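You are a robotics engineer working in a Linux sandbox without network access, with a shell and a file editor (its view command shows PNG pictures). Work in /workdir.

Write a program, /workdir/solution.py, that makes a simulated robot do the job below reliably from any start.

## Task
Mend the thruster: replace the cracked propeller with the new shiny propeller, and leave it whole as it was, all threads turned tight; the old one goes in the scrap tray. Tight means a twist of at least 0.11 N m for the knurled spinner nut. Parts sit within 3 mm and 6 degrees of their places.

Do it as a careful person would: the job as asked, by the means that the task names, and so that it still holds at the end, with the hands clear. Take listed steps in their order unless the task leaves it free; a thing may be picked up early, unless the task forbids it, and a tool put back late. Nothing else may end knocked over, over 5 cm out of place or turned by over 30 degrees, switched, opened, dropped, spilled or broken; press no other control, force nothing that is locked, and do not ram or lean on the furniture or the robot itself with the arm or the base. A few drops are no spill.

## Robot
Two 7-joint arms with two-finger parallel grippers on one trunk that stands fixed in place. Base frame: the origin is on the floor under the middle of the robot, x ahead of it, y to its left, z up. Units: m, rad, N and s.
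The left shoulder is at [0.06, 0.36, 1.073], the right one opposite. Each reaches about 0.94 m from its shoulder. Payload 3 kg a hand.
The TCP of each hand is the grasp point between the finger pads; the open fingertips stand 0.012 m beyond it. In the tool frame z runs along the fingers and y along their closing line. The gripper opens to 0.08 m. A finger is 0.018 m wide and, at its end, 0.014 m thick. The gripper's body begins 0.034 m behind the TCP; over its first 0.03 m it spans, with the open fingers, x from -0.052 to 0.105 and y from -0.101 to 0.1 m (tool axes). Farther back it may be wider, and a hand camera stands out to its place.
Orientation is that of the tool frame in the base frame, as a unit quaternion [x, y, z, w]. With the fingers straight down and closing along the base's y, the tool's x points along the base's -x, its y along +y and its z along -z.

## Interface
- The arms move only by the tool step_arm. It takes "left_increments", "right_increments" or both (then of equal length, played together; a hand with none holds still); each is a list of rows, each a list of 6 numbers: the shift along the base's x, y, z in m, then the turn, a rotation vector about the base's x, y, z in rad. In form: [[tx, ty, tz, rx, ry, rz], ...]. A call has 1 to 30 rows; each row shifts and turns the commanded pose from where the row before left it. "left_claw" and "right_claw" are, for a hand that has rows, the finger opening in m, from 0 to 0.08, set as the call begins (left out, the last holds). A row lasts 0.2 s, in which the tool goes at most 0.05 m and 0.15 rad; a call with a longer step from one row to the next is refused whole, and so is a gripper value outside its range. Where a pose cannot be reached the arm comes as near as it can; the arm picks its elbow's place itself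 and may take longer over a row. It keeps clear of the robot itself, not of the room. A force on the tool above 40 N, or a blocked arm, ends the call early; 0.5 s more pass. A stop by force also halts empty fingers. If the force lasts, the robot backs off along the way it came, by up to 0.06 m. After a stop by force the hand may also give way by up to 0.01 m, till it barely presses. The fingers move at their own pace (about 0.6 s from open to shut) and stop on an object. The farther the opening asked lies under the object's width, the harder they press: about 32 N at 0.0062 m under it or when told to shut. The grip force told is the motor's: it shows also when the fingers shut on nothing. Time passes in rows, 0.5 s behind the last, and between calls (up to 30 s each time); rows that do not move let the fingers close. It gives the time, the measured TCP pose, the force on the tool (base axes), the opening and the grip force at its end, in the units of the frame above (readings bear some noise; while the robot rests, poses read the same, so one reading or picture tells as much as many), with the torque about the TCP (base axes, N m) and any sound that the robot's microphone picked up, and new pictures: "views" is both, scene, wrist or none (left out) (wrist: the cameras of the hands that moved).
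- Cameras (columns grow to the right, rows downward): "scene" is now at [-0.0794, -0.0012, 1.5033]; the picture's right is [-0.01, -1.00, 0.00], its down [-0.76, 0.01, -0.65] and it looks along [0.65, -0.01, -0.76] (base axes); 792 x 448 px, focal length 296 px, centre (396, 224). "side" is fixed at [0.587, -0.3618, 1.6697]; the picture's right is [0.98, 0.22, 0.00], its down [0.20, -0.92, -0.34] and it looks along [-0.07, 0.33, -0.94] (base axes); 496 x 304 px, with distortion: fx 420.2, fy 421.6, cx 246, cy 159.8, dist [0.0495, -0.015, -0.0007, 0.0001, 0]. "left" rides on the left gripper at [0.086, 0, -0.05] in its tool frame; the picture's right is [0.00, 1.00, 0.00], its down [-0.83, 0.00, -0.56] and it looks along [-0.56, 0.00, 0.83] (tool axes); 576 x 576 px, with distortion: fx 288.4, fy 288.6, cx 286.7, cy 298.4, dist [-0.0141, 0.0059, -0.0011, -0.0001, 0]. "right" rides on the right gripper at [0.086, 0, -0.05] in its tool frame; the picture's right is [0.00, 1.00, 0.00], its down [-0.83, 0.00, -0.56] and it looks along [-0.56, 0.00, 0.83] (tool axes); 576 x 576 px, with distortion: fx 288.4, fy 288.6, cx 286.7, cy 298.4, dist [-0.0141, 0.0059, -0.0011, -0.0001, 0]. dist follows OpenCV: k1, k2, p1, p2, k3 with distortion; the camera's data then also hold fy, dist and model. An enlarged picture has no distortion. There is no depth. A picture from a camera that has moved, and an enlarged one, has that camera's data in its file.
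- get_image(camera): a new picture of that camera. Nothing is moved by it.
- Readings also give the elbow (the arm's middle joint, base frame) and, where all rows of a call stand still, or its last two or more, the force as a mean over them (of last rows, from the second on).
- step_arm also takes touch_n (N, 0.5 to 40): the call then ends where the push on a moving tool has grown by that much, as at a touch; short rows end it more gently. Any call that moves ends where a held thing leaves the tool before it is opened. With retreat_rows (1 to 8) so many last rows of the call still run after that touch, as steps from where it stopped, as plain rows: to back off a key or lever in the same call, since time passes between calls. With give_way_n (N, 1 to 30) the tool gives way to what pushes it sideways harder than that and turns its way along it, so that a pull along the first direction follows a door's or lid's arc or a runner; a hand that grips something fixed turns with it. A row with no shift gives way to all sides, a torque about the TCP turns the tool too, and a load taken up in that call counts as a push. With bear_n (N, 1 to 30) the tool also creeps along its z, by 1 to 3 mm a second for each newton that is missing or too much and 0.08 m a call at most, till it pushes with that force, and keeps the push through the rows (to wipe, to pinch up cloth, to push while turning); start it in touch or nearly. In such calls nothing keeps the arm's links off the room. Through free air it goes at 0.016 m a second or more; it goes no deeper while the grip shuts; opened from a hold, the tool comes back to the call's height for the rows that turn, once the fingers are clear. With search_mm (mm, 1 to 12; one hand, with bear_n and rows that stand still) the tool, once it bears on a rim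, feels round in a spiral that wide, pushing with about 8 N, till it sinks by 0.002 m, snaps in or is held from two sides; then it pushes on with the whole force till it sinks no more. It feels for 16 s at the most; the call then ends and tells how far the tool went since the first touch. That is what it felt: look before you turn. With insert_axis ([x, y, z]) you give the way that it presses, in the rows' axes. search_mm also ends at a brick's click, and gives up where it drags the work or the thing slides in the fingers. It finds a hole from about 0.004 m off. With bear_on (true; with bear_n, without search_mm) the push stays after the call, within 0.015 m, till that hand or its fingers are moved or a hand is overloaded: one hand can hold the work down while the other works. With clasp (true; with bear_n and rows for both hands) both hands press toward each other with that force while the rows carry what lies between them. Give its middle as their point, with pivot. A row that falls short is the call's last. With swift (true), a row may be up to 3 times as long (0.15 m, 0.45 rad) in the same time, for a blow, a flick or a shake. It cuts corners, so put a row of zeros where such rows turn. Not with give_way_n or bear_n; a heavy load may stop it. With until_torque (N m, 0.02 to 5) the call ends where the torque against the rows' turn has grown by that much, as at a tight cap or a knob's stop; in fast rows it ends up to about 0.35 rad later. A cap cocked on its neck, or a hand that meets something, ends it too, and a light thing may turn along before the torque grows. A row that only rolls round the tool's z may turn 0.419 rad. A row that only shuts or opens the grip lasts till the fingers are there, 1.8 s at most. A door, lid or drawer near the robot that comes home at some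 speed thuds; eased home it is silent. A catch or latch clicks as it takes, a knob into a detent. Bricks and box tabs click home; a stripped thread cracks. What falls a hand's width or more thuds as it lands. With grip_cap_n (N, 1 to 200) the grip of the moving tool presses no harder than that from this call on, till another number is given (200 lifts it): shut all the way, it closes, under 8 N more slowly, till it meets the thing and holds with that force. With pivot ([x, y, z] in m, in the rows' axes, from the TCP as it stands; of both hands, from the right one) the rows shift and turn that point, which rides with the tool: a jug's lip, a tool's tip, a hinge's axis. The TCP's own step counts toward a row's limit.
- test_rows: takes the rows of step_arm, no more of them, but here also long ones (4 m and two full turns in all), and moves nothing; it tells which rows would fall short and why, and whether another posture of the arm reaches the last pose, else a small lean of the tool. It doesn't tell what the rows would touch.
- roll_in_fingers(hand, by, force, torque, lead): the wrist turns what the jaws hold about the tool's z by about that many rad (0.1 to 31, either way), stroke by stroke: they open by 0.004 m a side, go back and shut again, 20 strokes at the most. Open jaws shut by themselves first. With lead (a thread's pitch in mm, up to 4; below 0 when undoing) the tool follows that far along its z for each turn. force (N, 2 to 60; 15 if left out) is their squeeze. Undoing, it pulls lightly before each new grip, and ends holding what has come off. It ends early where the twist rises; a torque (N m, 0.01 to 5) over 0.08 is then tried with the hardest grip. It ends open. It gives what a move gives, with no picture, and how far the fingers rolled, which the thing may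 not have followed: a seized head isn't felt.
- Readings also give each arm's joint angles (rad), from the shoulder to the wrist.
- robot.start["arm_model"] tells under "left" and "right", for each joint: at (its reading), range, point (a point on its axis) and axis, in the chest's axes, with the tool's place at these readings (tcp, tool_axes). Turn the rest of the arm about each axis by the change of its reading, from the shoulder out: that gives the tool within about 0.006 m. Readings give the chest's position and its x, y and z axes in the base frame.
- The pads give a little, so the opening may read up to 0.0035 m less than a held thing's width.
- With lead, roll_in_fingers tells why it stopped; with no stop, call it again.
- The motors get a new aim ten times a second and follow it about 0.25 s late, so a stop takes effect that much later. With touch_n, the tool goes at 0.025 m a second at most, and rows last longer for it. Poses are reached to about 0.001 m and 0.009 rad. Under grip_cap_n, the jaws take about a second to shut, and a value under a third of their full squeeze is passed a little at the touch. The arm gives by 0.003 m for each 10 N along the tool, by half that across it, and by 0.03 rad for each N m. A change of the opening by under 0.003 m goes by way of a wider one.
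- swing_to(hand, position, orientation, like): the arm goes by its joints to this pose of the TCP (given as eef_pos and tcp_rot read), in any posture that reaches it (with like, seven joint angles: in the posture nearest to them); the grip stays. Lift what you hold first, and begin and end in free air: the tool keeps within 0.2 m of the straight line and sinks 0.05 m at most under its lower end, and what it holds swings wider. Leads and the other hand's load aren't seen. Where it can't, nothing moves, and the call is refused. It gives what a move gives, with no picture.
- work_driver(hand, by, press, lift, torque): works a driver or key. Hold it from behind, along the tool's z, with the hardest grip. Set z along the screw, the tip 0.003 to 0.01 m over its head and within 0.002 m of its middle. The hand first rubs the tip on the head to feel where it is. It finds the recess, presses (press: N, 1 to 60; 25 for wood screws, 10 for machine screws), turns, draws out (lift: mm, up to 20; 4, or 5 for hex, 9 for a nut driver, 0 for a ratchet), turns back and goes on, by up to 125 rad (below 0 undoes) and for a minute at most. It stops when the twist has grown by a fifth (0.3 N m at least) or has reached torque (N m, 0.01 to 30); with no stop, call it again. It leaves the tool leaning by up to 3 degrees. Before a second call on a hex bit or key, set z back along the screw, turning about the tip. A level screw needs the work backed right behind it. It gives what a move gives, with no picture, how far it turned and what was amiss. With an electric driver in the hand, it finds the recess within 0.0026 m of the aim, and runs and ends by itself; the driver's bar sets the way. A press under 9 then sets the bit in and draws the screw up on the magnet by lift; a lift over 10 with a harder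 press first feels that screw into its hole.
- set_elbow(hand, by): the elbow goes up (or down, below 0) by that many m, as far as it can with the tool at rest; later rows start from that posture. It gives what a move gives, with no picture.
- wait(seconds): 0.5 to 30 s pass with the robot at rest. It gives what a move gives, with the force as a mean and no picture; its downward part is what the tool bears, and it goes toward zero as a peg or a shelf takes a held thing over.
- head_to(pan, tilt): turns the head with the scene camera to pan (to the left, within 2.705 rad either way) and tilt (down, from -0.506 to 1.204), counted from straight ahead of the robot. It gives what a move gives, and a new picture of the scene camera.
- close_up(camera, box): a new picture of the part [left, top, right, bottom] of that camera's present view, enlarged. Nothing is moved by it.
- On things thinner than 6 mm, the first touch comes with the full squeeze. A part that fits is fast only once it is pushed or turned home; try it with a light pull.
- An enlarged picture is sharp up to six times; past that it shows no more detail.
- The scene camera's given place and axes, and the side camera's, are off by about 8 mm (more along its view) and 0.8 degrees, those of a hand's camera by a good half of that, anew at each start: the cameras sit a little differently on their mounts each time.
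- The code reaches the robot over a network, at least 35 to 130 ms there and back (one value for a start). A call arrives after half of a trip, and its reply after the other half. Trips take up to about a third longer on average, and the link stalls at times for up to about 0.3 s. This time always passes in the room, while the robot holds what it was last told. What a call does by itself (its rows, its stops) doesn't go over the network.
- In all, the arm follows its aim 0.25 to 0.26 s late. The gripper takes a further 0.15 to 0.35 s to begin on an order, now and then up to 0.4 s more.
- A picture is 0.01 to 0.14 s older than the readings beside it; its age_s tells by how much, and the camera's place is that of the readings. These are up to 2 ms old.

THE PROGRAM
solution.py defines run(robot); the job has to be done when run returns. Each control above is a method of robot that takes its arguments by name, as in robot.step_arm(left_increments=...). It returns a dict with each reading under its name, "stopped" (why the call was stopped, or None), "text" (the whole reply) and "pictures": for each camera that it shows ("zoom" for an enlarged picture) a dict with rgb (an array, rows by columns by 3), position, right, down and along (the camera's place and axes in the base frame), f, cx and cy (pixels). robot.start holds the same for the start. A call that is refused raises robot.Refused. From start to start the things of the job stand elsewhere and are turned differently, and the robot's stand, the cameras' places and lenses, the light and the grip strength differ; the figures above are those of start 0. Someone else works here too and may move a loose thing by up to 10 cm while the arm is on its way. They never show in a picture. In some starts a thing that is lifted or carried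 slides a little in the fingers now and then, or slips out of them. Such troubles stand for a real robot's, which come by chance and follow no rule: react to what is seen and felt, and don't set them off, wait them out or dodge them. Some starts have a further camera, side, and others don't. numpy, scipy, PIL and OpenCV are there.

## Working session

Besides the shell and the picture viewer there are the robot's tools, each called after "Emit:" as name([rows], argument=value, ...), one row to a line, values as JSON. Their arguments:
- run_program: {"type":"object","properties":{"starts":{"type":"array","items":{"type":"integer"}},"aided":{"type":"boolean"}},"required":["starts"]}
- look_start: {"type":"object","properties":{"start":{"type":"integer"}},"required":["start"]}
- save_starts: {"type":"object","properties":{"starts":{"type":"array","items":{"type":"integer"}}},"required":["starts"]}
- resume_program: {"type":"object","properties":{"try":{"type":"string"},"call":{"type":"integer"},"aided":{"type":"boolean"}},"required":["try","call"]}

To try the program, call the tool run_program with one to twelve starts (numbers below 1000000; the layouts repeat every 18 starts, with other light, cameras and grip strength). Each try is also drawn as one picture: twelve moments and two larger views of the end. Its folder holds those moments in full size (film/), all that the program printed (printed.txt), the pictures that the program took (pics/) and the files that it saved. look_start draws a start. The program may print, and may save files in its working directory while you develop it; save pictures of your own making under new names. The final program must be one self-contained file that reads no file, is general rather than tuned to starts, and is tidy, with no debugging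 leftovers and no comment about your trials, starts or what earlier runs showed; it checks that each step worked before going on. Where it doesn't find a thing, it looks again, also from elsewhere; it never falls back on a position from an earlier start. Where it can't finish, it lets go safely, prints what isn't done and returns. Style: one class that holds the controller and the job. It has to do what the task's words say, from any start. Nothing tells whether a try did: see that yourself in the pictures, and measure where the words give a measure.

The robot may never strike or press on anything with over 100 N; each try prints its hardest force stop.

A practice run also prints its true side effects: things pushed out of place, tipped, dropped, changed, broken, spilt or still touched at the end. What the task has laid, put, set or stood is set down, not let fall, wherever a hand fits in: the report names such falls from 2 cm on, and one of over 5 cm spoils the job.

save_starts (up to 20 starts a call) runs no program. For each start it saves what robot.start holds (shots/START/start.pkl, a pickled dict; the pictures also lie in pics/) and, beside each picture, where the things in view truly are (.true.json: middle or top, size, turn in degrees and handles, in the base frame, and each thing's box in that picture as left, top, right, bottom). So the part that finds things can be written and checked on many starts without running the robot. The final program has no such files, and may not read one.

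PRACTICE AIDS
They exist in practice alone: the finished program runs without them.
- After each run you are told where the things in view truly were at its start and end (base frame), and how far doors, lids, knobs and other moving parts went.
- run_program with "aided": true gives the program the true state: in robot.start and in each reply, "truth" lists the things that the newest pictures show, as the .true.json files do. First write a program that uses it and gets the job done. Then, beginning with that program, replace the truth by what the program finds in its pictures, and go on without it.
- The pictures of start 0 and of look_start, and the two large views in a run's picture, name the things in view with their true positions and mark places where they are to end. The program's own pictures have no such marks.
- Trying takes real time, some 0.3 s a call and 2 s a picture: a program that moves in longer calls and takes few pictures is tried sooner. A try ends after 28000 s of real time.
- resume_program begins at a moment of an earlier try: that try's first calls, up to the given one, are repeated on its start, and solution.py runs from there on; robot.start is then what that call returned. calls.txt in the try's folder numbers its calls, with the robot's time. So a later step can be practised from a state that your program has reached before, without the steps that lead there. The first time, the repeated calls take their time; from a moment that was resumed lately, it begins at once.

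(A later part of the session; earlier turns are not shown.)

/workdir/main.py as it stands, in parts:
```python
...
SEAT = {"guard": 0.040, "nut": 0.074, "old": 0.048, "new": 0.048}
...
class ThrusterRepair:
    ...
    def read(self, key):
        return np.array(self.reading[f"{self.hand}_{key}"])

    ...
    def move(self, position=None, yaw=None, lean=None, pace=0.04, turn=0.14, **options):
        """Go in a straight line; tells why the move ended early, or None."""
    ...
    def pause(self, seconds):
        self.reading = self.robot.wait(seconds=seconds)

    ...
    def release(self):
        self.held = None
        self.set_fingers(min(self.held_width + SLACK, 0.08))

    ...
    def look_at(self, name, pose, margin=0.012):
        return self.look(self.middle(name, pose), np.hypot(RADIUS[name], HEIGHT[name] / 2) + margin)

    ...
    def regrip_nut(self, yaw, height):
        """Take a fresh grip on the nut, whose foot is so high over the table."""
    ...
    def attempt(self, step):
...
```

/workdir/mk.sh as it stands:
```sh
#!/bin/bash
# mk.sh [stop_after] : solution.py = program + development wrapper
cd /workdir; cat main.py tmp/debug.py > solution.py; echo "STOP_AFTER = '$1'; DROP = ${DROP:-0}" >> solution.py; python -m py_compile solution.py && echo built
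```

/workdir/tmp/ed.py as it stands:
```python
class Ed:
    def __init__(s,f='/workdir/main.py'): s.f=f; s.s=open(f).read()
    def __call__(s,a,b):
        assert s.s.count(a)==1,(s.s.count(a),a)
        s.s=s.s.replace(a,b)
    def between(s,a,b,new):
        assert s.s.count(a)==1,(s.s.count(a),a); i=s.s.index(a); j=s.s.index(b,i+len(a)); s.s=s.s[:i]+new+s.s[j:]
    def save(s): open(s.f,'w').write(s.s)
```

```bash
cd /workdir; cp main.py tmp/main_v024.py; ./mk.sh
```

```text
built
```

Emit:
run_program(starts=[39,40,41,42,43,44,45,46,47,48,49,50], aided=true)

```text
start 39: the program ran to its end; ended at 525 s after 389 calls; force stops 0; side effects: none; picture: runs/024_start39/film.png
truly, at the start (base frame, m): shiny propeller middle [0.742, -0.102, 0.753], turned -133.0 degrees; knurled spinner nut middle [0.636, 0.0, 0.825], turned -45.0 degrees; duct guard middle [0.636, 0.0, 0.823], turned -45.0 degrees; cracked propeller middle [0.641, -0.004, 0.801], turned -45.0 degrees; scrap tray top [0.512, 0.104, 0.744], turned -66.0 degrees; scrap tray middle [0.512, 0.104, 0.752], turned -66.0 degrees; thruster leaflet middle [0.759, 0.123, 0.873], turned -45.0 degrees
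truly, at the end (base frame, m): shiny propeller middle [0.641, -0.004, 0.801], turned -45.0 degrees; knurled spinner nut middle [0.636, 0.0, 0.825], turned -171.0 degrees; duct guard middle [0.636, 0.0, 0.823], turned -46.0 degrees; cracked propeller middle [0.517, 0.101, 0.757], turned -36.0 degrees; scrap tray top [0.512, 0.104, 0.744], turned -66.0 degrees; scrap tray middle [0.512, 0.104, 0.752], turned -66.0 degrees; thruster leaflet middle [0.759, 0.123, 0.873], turned -45.0 degrees
The thruster is mended.

start 40: the program ran to its end; ended at 480 s after 329 calls; force stops 0; side effects: none; picture: runs/024_start40/film.png
truly, at the start (base frame, m): shiny propeller middle [0.687, -0.192, 0.753], turned -89.0 degrees; knurled spinner nut middle [0.672, -0.035, 0.825], turned -45.0 degrees; duct guard middle [0.672, -0.035, 0.823], turned -45.0 degrees; cracked propeller middle [0.676, -0.039, 0.801], turned -45.0 degrees; scrap tray top [0.54, 0.051, 0.744], turned -37.0 degrees; scrap tray middle [0.54, 0.051, 0.752], turned -37.0 degrees; thruster leaflet middle [0.795, 0.088, 0.873], turned -45.0 degrees
truly, at the end (base frame, m): shiny propeller middle [0.676, -0.04, 0.801], turned -45.0 degrees; knurled spinner nut middle [0.672, -0.035, 0.825], turned -149.0 degrees; duct guard middle [0.672, -0.035, 0.823], turned -46.0 degrees; cracked propeller middle [0.544, 0.047, 0.757], turned -45.0 degrees; scrap tray top [0.54, 0.051, 0.744], turned -37.0 degrees; scrap tray middle [0.54, 0.051, 0.752], turned -37.0 degrees; thruster leaflet middle [0.795, 0.088, 0.873], turned -45.0 degrees
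The thruster is mended.

start 41: the program ran to its end; ended at 473 s after 349 calls; force stops 0; side effects: none; picture: runs/024_start41/film.png
truly, at the start (base frame, m): shiny propeller middle [0.636, -0.273, 0.753], turned -148.0 degrees; knurled spinner nut middle [0.566, -0.071, 0.825], turned -45.0 degrees; duct guard middle [0.566, -0.071, 0.823], turned -45.0 degrees; cracked propeller middle [0.57, -0.075, 0.801], turned -45.0 degrees; scrap tray top [0.415, -0.046, 0.744], turned -16.0 degrees; scrap tray middle [0.415, -0.046, 0.752], turned -16.0 degrees; thruster leaflet middle [0.68, 0.063, 0.873], turned -46.0 degrees
truly, at the end (base frame, m): shiny propeller middle [0.56, -0.072, 0.801], turned -165.0 degrees; knurled spinner nut middle [0.566, -0.071, 0.825], turned -162.0 degrees; duct guard middle [0.566, -0.071, 0.823], turned -44.0 degrees; cracked propeller middle [0.419, -0.051, 0.757], turned -45.0 degrees; scrap tray top [0.415, -0.046, 0.744], turned -16.0 degrees; scrap tray middle [0.415, -0.046, 0.752], turned -16.0 degrees; thruster leaflet middle [0.68, 0.063, 0.873], turned -46.0 degrees
The thruster is mended.

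start 42: the program ran to its end; ended at 483 s after 364 calls; force stops 0; side effects: none; picture: runs/024_start42/film.png
truly, at the start (base frame, m): shiny propeller middle [0.582, -0.11, 0.753], turned -25.0 degrees; knurled spinner nut middle [0.636, 0.0, 0.825], turned -45.0 degrees; duct guard middle [0.636, 0.0, 0.823], turned -45.0 degrees; cracked propeller middle [0.641, -0.004, 0.801], turned -45.0 degrees; scrap tray top [0.485, 0.049, 0.744], turned -50.0 degrees; thruster leaflet middle [0.76, 0.12, 0.873], turned -46.0 degrees; scrap tray middle [0.485, 0.049, 0.752], turned -50.0 degrees
truly, at the end (base frame, m): shiny propeller middle [0.641, -0.004, 0.801], turned -45.0 degrees; knurled spinner nut middle [0.636, 0.0, 0.825], turned -155.0 degrees; duct guard middle [0.636, 0.0, 0.823], turned -47.0 degrees; cracked propeller middle [0.489, 0.045, 0.757], turned -35.0 degrees; scrap tray top [0.485, 0.049, 0.744], turned -50.0 degrees; scrap tray middle [0.485, 0.049, 0.752], turned -50.0 degrees; thruster leaflet middle [0.76, 0.12, 0.873], turned -46.0 degrees
The thruster is mended.

start 43: the program ran to its end; ended at 503 s after 376 calls; force stops 0; side effects: none; picture: runs/024_start43/film.png
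truly, at the start (base frame, m): shiny propeller middle [0.714, -0.106, 0.753], turned 92.0 degrees; knurled spinner nut middle [0.636, 0.0, 0.825], turned -45.0 degrees; duct guard middle [0.636, 0.0, 0.823], turned -45.0 degrees; cracked propeller middle [0.641, -0.004, 0.801], turned -45.0 degrees; scrap tray top [0.5, 0.082, 0.744], turned -23.0 degrees; thruster leaflet middle [0.739, 0.138, 0.873], turned -43.0 degrees; scrap tray middle [0.5, 0.082, 0.752], turned -23.0 degrees
truly, at the end (base frame, m): shiny propeller middle [0.638, 0.005, 0.801], turned 75.0 degrees; knurled spinner nut middle [0.636, 0.0, 0.825], turned -145.0 degrees; duct guard middle [0.636, 0.0, 0.823], turned -46.0 degrees; cracked propeller middle [0.504, 0.079, 0.757], turned -45.0 degrees; scrap tray top [0.5, 0.083, 0.744], turned -23.0 degrees; scrap tray middle [0.5, 0.083, 0.752], turned -23.0 degrees; thruster leaflet middle [0.739, 0.138, 0.873], turned -43.0 degrees
Trouble: the guard slipped out of the fingers
The thruster is mended.

start 44: the program ran to its end; ended at 555 s after 435 calls; force stops 0; side effects: none; picture: runs/024_start44/film.png
truly, at the start (base frame, m): shiny propeller middle [0.742, -0.184, 0.753], turned 114.0 degrees; knurled spinner nut middle [0.601, -0.035, 0.825], turned -45.0 degrees; duct guard middle [0.601, -0.035, 0.823], turned -45.0 degrees; cracked propeller middle [0.605, -0.039, 0.801], turned -45.0 degrees; scrap tray top [0.464, 0.023, 0.744], turned -51.0 degrees; thruster leaflet middle [0.726, 0.078, 0.873], turned -46.0 degrees; scrap tray middle [0.464, 0.023, 0.752], turned -51.0 degrees
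truly, at the end (base frame, m): shiny propeller middle [0.595, -0.037, 0.801], turned -164.0 degrees; knurled spinner nut middle [0.601, -0.035, 0.825], turned 108.0 degrees; duct guard middle [0.601, -0.035, 0.823], turned -45.0 degrees; cracked propeller middle [0.469, 0.021, 0.757], turned -45.0 degrees; scrap tray top [0.465, 0.024, 0.744], turned -51.0 degrees; scrap tray middle [0.465, 0.024, 0.752], turned -51.0 degrees; thruster leaflet middle [0.726, 0.078, 0.873], turned -46.0 degrees
Trouble: the nut slipped out of the fingers
Trouble: things have been moved round the place for the nut
The thruster is mended.

start 45: the program ran to its end; ended at 531 s after 390 calls; force stops 0; side effects: none; picture: runs/024_start45/film.png
truly, at the start (base frame, m): shiny propeller middle [0.705, 0.436, 0.753], turned -95.0 degrees; knurled spinner nut middle [0.55, 0.45, 0.825], turned 0.0 degrees; duct guard middle [0.55, 0.45, 0.823], turned 0.0 degrees; cracked propeller middle [0.556, 0.45, 0.801], turned 0.0 degrees; scrap tray top [0.395, 0.379, 0.744], turned 17.0 degrees; thruster leaflet middle [0.523, 0.62, 0.873], turned 2.0 degrees; scrap tray middle [0.395, 0.379, 0.752], turned 17.0 degrees
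truly, at the end (base frame, m): shiny propeller middle [0.547, 0.445, 0.801], turned -120.0 degrees; knurled spinner nut middle [0.55, 0.45, 0.825], turned -80.0 degrees; duct guard middle [0.55, 0.45, 0.823], turned 1.0 degrees; cracked propeller middle [0.397, 0.381, 0.757], turned 8.0 degrees; scrap tray top [0.393, 0.378, 0.744], turned 17.0 degrees; scrap tray middle [0.393, 0.378, 0.752], turned 17.0 degrees; thruster leaflet middle [0.523, 0.62, 0.873], turned 2.0 degrees
Trouble: the cracked propeller slipped out of the fingers
The thruster is mended.

start 46: the program ran to its end; ended at 530 s after 406 calls; force stops 0; side effects: none; picture: runs/024_start46/film.png
truly, at the start (base frame, m): shiny propeller middle [0.79, -0.148, 0.753], turned 0.0 degrees; knurled spinner nut middle [0.636, 0.0, 0.825], turned -45.0 degrees; duct guard middle [0.636, 0.0, 0.823], turned -45.0 degrees; cracked propeller middle [0.641, -0.004, 0.801], turned -45.0 degrees; scrap tray top [0.487, 0.065, 0.744], turned -55.0 degrees; thruster leaflet middle [0.768, 0.114, 0.873], turned -45.0 degrees; scrap tray middle [0.487, 0.065, 0.752], turned -55.0 degrees
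truly, at the end (base frame, m): shiny propeller middle [0.638, 0.005, 0.801], turned 74.0 degrees; knurled spinner nut middle [0.636, 0.0, 0.825], turned -77.0 degrees; duct guard middle [0.636, 0.0, 0.823], turned -45.0 degrees; cracked propeller middle [0.491, 0.06, 0.757], turned -45.0 degrees; scrap tray top [0.487, 0.065, 0.744], turned -55.0 degrees; scrap tray middle [0.487, 0.065, 0.752], turned -55.0 degrees; thruster leaflet middle [0.768, 0.114, 0.873], turned -45.0 degrees
Trouble: the new propeller slipped out of the fingers
The thruster is mended.

start 47: the program ran to its end; ended at 471 s after 343 calls; force stops 0; side effects: none; picture: runs/024_start47/film.png
truly, at the start (base frame, m): shiny propeller middle [0.557, -0.105, 0.753], turned 168.0 degrees; knurled spinner nut middle [0.636, 0.0, 0.825], turned -45.0 degrees; duct guard middle [0.636, 0.0, 0.823], turned -45.0 degrees; cracked propeller middle [0.641, -0.004, 0.801], turned -45.0 degrees; scrap tray top [0.477, 0.02, 0.744], turned -38.0 degrees; scrap tray middle [0.477, 0.02, 0.752], turned -38.0 degrees; thruster leaflet middle [0.761, 0.121, 0.873], turned -45.0 degrees
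truly, at the end (base frame, m): shiny propeller middle [0.631, -0.001, 0.801], turned -165.0 degrees; knurled spinner nut middle [0.636, 0.0, 0.825], turned -155.0 degrees; duct guard middle [0.636, 0.0, 0.823], turned -45.0 degrees; cracked propeller middle [0.481, 0.015, 0.757], turned -45.0 degrees; scrap tray top [0.477, 0.021, 0.744], turned -38.0 degrees; scrap tray middle [0.477, 0.021, 0.752], turned -38.0 degrees; thruster leaflet middle [0.761, 0.121, 0.873], turned -45.0 degrees
The thruster is mended.

start 48: the program ran to its end; ended at 515 s after 388 calls; force stops 0; side effects: none; picture: runs/024_start48/film.png
truly, at the start (base frame, m): shiny propeller middle [0.631, -0.134, 0.753], turned -126.0 degrees; knurled spinner nut middle [0.636, 0.0, 0.825], turned -45.0 degrees; duct guard middle [0.636, 0.0, 0.823], turned -45.0 degrees; cracked propeller middle [0.641, -0.004, 0.801], turned -45.0 degrees; scrap tray top [0.465, 0.065, 0.744], turned -30.0 degrees; thruster leaflet middle [0.776, 0.1, 0.873], turned -47.0 degrees; scrap tray middle [0.465, 0.065, 0.752], turned -30.0 degrees
truly, at the end (base frame, m): shiny propeller middle [0.641, -0.004, 0.801], turned -45.0 degrees; knurled spinner nut middle [0.636, 0.0, 0.825], turned -98.0 degrees; duct guard middle [0.636, 0.0, 0.823], turned -46.0 degrees; cracked propeller middle [0.471, 0.061, 0.757], turned -45.0 degrees; scrap tray top [0.466, 0.065, 0.744], turned -30.0 degrees; scrap tray middle [0.466, 0.065, 0.752], turned -30.0 degrees; thruster leaflet middle [0.776, 0.1, 0.873], turned -47.0 degrees
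The thruster is mended.

start 49: the program ran to its end; ended at 463 s after 337 calls; force stops 0; side effects: none; picture: runs/024_start49/film.png
truly, at the start (base frame, m): shiny propeller middle [0.586, -0.097, 0.753], turned 176.0 degrees; knurled spinner nut middle [0.636, 0.0, 0.825], turned -45.0 degrees; duct guard middle [0.636, 0.0, 0.823], turned -45.0 degrees; cracked propeller middle [0.641, -0.004, 0.801], turned -45.0 degrees; scrap tray top [0.493, 0.048, 0.744], turned -50.0 degrees; thruster leaflet middle [0.753, 0.126, 0.873], turned -45.0 degrees; scrap tray middle [0.493, 0.048, 0.752], turned -50.0 degrees
truly, at the end (base frame, m): shiny propeller middle [0.631, -0.001, 0.801], turned -166.0 degrees; knurled spinner nut middle [0.636, 0.0, 0.825], turned -156.0 degrees; duct guard middle [0.636, 0.0, 0.823], turned -46.0 degrees; cracked propeller middle [0.497, 0.044, 0.757], turned -45.0 degrees; scrap tray top [0.494, 0.048, 0.744], turned -50.0 degrees; scrap tray middle [0.494, 0.048, 0.752], turned -50.0 degrees; thruster leaflet middle [0.753, 0.126, 0.873], turned -45.0 degrees
The thruster is mended.

start 50: the program ran to its end; ended at 461 s after 339 calls; force stops 0; side effects: none; picture: runs/024_start50/film.png
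truly, at the start (base frame, m): shiny propeller middle [0.702, -0.117, 0.753], turned -85.0 degrees; knurled spinner nut middle [0.672, 0.035, 0.825], turned -45.0 degrees; duct guard middle [0.672, 0.035, 0.823], turned -45.0 degrees; cracked propeller middle [0.676, 0.031, 0.801], turned -45.0 degrees; scrap tray top [0.523, 0.083, 0.744], turned -12.0 degrees; thruster leaflet middle [0.779, 0.168, 0.873], turned -42.0 degrees; scrap tray middle [0.523, 0.083, 0.752], turned -12.0 degrees
truly, at the end (base frame, m): shiny propeller middle [0.676, 0.032, 0.801], turned -45.0 degrees; knurled spinner nut middle [0.672, 0.035, 0.825], turned -143.0 degrees; duct guard middle [0.672, 0.035, 0.823], turned -46.0 degrees; cracked propeller middle [0.527, 0.079, 0.757], turned -35.0 degrees; scrap tray top [0.523, 0.083, 0.744], turned -12.0 degrees; scrap tray middle [0.523, 0.083, 0.752], turned -12.0 degrees; thruster leaflet middle [0.779, 0.168, 0.873], turned -42.0 degrees
The thruster is mended.
```

```bash
cd /workdir; for d in runs/024*; do echo "== $d $(grep -o 'heard: [a-z ,]*' $d/log.txt | sort | uniq -c | tr '\n' ';')"; grep TIGHT $d/log.txt | cut -c1-170; done; cat runs/024_start44/printed.txt; ls runs/024_start44
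```

```text
== runs/024_start39       1 heard: pop;      1 heard: snap;
 461.6 TIGHT True 7 14 13 22 18 15 13 16 4 9 24 28 16 22 grip 26.8
== runs/024_start40       1 heard: pop;      1 heard: snap;
 416.1 TIGHT True 7 10 9 13 23 33 18 grip 28.6
== runs/024_start41       1 heard: pop;      1 heard: snap;
 409.6 TIGHT True 17 13 19 10 22 20 10 14 23 46 grip 40.1
== runs/024_start42       1 heard: pop;      1 heard: snap;
 423.9 TIGHT True 18 15 8 10 9 22 14 24 30 grip 40.2
== runs/024_start43       1 heard: pop;      1 heard: snap;
 443.7 TIGHT True 9 16 9 11 18 36 35 grip 39.7
== runs/024_start44       1 heard: pop;      1 heard: snap;
 492.9 TIGHT True 11 7 9 6 -1 11 19 13 11 27 25 22 grip 35.8
== runs/024_start45       1 heard: pop;      1 heard: snap;
 470.0 TIGHT True 16 2 9 19 14 27 24 12 grip 26.8
== runs/024_start46       1 heard: pop;      1 heard: snap;
 468.8 TIGHT True 8 10 10 16 22 19 19 12 10 6 9 24 24 27 18 grip 26.5
== runs/024_start47       1 heard: pop;      1 heard: snap;
 409.4 TIGHT True 13 6 5 13 20 20 23 28 grip 27.4
== runs/024_start48       1 heard: pop;      1 heard: snap;
 452.7 TIGHT True 7 6 2 3 17 18 17 15 28 grip 31.1
== runs/024_start49       1 heard: pop;      1 heard: snap;
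 404.5 TIGHT True 12 5 8 6 19 15 15 17 22 28 grip 31.5
== runs/024_start50       1 heard: pop;      1 heard: snap;
 399.8 TIGHT True 11 16 16 22 38 grip 40.8
Trouble: the nut slipped out of the fingers
Trouble: things have been moved round the place for the nut
The thruster is mended.
calls.txt
dump.pkl
film
film.png
log.txt
pics
printed.txt
solution.py
```

```bash
cd /workdir; for s in 46 44; do t=$(grep TIGHT runs/024_start$s/log.txt | awk '{print $1}'); echo $s $t; grep -n -B1 -A3 " $t" runs/024_start$s/calls.txt | cut -c1-150; done
cat > solution.py <<'EOF'
import numpy as np
def run(robot):
    h='right'; Z=[0]*6
    def st(rows,**k):
        r=robot.step_arm(**{h+'_increments':rows},**k); return r
    r=st([Z],right_claw=0.038); r=st([Z],right_claw=0.0); r=st([Z]*3)
    print('w',r[h+'_gripper_width'],'M0',r[h+'_moment'])
    out=[]
    for i in range(30):
        r=st([[0,0,0,0,0,0.02]]); r=robot.wait(seconds=0.5); out.append(round(100*r[h+'_moment'][2]))
    print('undo',out)
    out=[]
    for i in range(36):
        r=st([[0,0,0,0,0,-0.02]]); r=robot.wait(seconds=0.5); out.append(round(100*r[h+'_moment'][2]))
    print('redo',out)
EOF
```

```text
46 468.8
353-353 468.0 s step_arm
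354:354 468.8 s step_arm
355-355 470.8 s step_arm
356-356 471.7 s step_arm
357-357 472.9 s step_arm
44 492.9
379-379 492.1 s step_arm
380:380 492.9 s step_arm
381-381 494.4 s step_arm
382-382 495.4 s step_arm
383-383 496.5 s step_arm
```

Emit:
resume_program(try="024_start46", call=354, aided=true)

```text
start 46: the program ran to its end; ended at 590 s after 135 calls; force stops 0; side effects: none; picture: runs/025_start46/film.png
truly, at the start (base frame, m): shiny propeller middle [0.79, -0.148, 0.753], turned 0.0 degrees; knurled spinner nut middle [0.636, 0.0, 0.825], turned -45.0 degrees; duct guard middle [0.636, 0.0, 0.823], turned -45.0 degrees; cracked propeller middle [0.641, -0.004, 0.801], turned -45.0 degrees; scrap tray top [0.487, 0.065, 0.744], turned -55.0 degrees; thruster leaflet middle [0.768, 0.114, 0.873], turned -45.0 degrees; scrap tray middle [0.487, 0.065, 0.752], turned -55.0 degrees
truly, at the end (base frame, m): shiny propeller middle [0.653, 0.033, 0.793], turned 25.0 degrees; knurled spinner nut middle [0.518, -0.065, 0.751], turned -75.0 degrees; duct guard middle [0.651, -0.142, 0.782], turned -45.0 degrees; cracked propeller middle [0.491, 0.059, 0.757], turned -45.0 degrees; scrap tray top [0.488, 0.066, 0.744], turned -55.0 degrees; thruster leaflet middle [0.768, 0.114, 0.873], turned -45.0 degrees; scrap tray middle [0.488, 0.066, 0.752], turned -55.0 degrees
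w 0.0003 M0 [0.0, -0.02, 0.02]
undo [1, -1, -1, 1, -1, -1, 3, 1, 0, -1, -3, -3, -3, -1, -1, 2, 3, 3, -1, 3, 3, 1, -1, -1, -1, 1, 1, -1, 0, 0]
redo [1, -4, 1, 0, 1, 4, 3, 1, 1, 0, 1, -3, 1, 0, -3, 1, 0, 1, -2, -3, -2, 5, 6, 1, -3, -1, -2, 4, 3, -1, 2, 0, 0, 0, 2, -1]
```

Emit:
resume_program(try="024_start44", call=380, aided=true)

```text
start 44: the program ran to its end; ended at 587 s after 135 calls; force stops 0; side effects: th nut on the floor; picture: runs/026_start44/film.png
truly, at the start (base frame, m): shiny propeller middle [0.742, -0.184, 0.753], turned 114.0 degrees; knurled spinner nut middle [0.601, -0.035, 0.825], turned -45.0 degrees; duct guard middle [0.601, -0.035, 0.823], turned -45.0 degrees; cracked propeller middle [0.605, -0.039, 0.801], turned -45.0 degrees; scrap tray top [0.464, 0.023, 0.744], turned -51.0 degrees; thruster leaflet middle [0.726, 0.078, 0.873], turned -46.0 degrees; scrap tray middle [0.464, 0.023, 0.752], turned -51.0 degrees
truly, at the end (base frame, m): shiny propeller middle [0.595, -0.037, 0.801], turned -162.0 degrees; knurled spinner nut middle [0.301, -0.127, 0.011], turned 161.0 degrees; duct guard middle [0.614, -0.179, 0.782], turned -49.0 degrees; cracked propeller middle [0.468, 0.021, 0.757], turned -45.0 degrees; scrap tray top [0.464, 0.023, 0.744], turned -51.0 degrees; thruster leaflet middle [0.726, 0.078, 0.873], turned -46.0 degrees; scrap tray middle [0.464, 0.023, 0.752], turned -51.0 degrees
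w 0.0052 M0 [0.01, 0.01, 0.05]
undo [-6, -5, -7, -14, -14, -15, -6, -14, -15, -9, -15, -15, -13, -7, -10, -15, -4, -6, -5, -5, -8, -5, -7, -5, -4, -12, -12, -5, -14, -16]
redo [4, 12, 10, 10, 18, 14, 18, 16, 11, 12, 16, 11, 15, 11, 12, 12, 10, 11, 12, 12, 11, 11, 5, 8, 6, 10, 11, 11, 12, 13, 12, 17, 18, 16, 12, 16]
```

```bash
cd /workdir; diff main.py tmp/main_v024.py && echo same; ./mk.sh refit_nut; cat >> solution.py <<'EOF'
_Dev = ThrusterRepair
class ThrusterRepair(_Dev):
    def tighten_nut(s, yaw):
        r = super().tighten_nut(yaw)
        s.release(); s.pause(2.0); s.regrip_nut(s.yaw, SEAT['nut'])
        y0 = s.T['nut']['yaw']
        for label, d, n in (('undo', 0.025, 28), ('redo', -0.025, 34)):
            out = []
            for i in range(n):
                s.move(yaw=s.yaw + d); s.pause(0.5); out.append(round(100 * s.read('moment')[2]))
            s.look_at('nut', s.poses['nut']); print(label, out)
        return r
EOF
```

```text
same
built
```

Emit:
run_program(starts=[46,47,48], aided=true)

```text
start 46: the program ran to its end; ended at 551 s after 457 calls; force stops 0; side effects: none; picture: runs/027_start46/film.png
truly, at the start (base frame, m): shiny propeller middle [0.79, -0.148, 0.753], turned 0.0 degrees; knurled spinner nut middle [0.636, 0.0, 0.825], turned -45.0 degrees; duct guard middle [0.636, 0.0, 0.823], turned -45.0 degrees; cracked propeller middle [0.641, -0.004, 0.801], turned -45.0 degrees; scrap tray top [0.487, 0.065, 0.744], turned -55.0 degrees; thruster leaflet middle [0.768, 0.114, 0.873], turned -45.0 degrees; scrap tray middle [0.487, 0.065, 0.752], turned -55.0 degrees
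truly, at the end (base frame, m): shiny propeller middle [0.638, 0.005, 0.801], turned 75.0 degrees; knurled spinner nut middle [0.636, 0.0, 0.825], turned -78.0 degrees; duct guard middle [0.651, -0.142, 0.782], turned -45.0 degrees; cracked propeller middle [0.491, 0.06, 0.757], turned -47.0 degrees; scrap tray top [0.488, 0.065, 0.744], turned -55.0 degrees; thruster leaflet middle [0.768, 0.114, 0.873], turned -45.0 degrees; scrap tray middle [0.488, 0.065, 0.752], turned -55.0 degrees
undo [-1, -6, -4, 2, -7, -4, -6, -9, -14, -13, -13, -6, -23, -11, -12, -12, -12, -10, -7, -6, -4, -6, -11, -1, 0, -9, -4, -4]
redo [-6, 5, 4, 5, 9, 4, 3, 0, -2, 0, 2, 8, 10, 5, 9, 8, 9, 4, 9, 5, 11, 4, 7, 17, 22, 20, 19, 26, 11, 20, 10, 15, 9, 7]
Not done: screw the nut on tight; snap the guard back on; leave the cracked propeller in the tray

start 47: the program ran to its end; ended at 532 s after 430 calls; force stops 0; side effects: none; picture: runs/027_start47/film.png
truly, at the start (base frame, m): shiny propeller middle [0.557, -0.105, 0.753], turned 168.0 degrees; knurled spinner nut middle [0.636, 0.0, 0.825], turned -45.0 degrees; duct guard middle [0.636, 0.0, 0.823], turned -45.0 degrees; cracked propeller middle [0.641, -0.004, 0.801], turned -45.0 degrees; scrap tray top [0.477, 0.02, 0.744], turned -38.0 degrees; scrap tray middle [0.477, 0.02, 0.752], turned -38.0 degrees; thruster leaflet middle [0.761, 0.121, 0.873], turned -45.0 degrees
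truly, at the end (base frame, m): shiny propeller middle [0.63, -0.001, 0.801], turned -164.0 degrees; knurled spinner nut middle [0.636, 0.0, 0.825], turned -155.0 degrees; duct guard middle [0.696, -0.134, 0.782], turned -45.0 degrees; cracked propeller middle [0.481, 0.016, 0.757], turned -45.0 degrees; scrap tray top [0.477, 0.02, 0.744], turned -38.0 degrees; thruster leaflet middle [0.761, 0.121, 0.873], turned -45.0 degrees; scrap tray middle [0.477, 0.02, 0.752], turned -38.0 degrees
undo [-7, -8, -2, -2, 4, -2, 0, -13, -14, -7, -8, -11, -11, -8, -9, -9, -5, -11, -9, -9, -8, -6, 0, -4, 0, -4, -7, -9]
redo [6, 0, 4, 4, 3, 7, -5, 7, 12, -3, 4, 6, 3, 5, 2, 7, 7, 2, 14, 22, 4, 16, 16, 20, 26, 25, 17, 8, 12, 17, 14, 16, 6, 11]
Not done: screw the nut on tight; snap the guard back on; leave the cracked propeller in the tray

start 48: the program ran to its end; ended at 585 s after 480 calls; force stops 0; side effects: none; picture: runs/027_start48/film.png
truly, at the start (base frame, m): shiny propeller middle [0.631, -0.134, 0.753], turned -126.0 degrees; knurled spinner nut middle [0.636, 0.0, 0.825], turned -45.0 degrees; duct guard middle [0.636, 0.0, 0.823], turned -45.0 degrees; cracked propeller middle [0.641, -0.004, 0.801], turned -45.0 degrees; scrap tray top [0.465, 0.065, 0.744], turned -30.0 degrees; thruster leaflet middle [0.776, 0.1, 0.873], turned -47.0 degrees; scrap tray middle [0.465, 0.065, 0.752], turned -30.0 degrees
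truly, at the end (base frame, m): shiny propeller middle [0.631, -0.001, 0.801], turned -166.0 degrees; knurled spinner nut middle [0.636, 0.0, 0.825], turned -146.0 degrees; duct guard middle [0.753, -0.183, 0.782], turned -45.0 degrees; cracked propeller middle [0.471, 0.061, 0.757], turned -45.0 degrees; scrap tray top [0.466, 0.065, 0.744], turned -30.0 degrees; thruster leaflet middle [0.776, 0.1, 0.873], turned -47.0 degrees; scrap tray middle [0.466, 0.065, 0.752], turned -30.0 degrees
undo [-6, -1, -1, -3, -5, -1, -7, -10, -3, -8, -8, -8, -13, -18, -9, -11, -9, -16, -10, -14, -10, -6, -9, -1, -8, 3, 0, 1]
redo [0, 3, 5, 6, 0, 5, 8, 0, 7, 5, 4, 7, 10, 4, 12, 4, 7, 16, 10, 14, 17, 10, 25, 20, 20, 25, 18, 21, 18, 12, 9, 11, 8, 6]
Not done: screw the nut on tight; snap the guard back on; leave the cracked propeller in the tray
```

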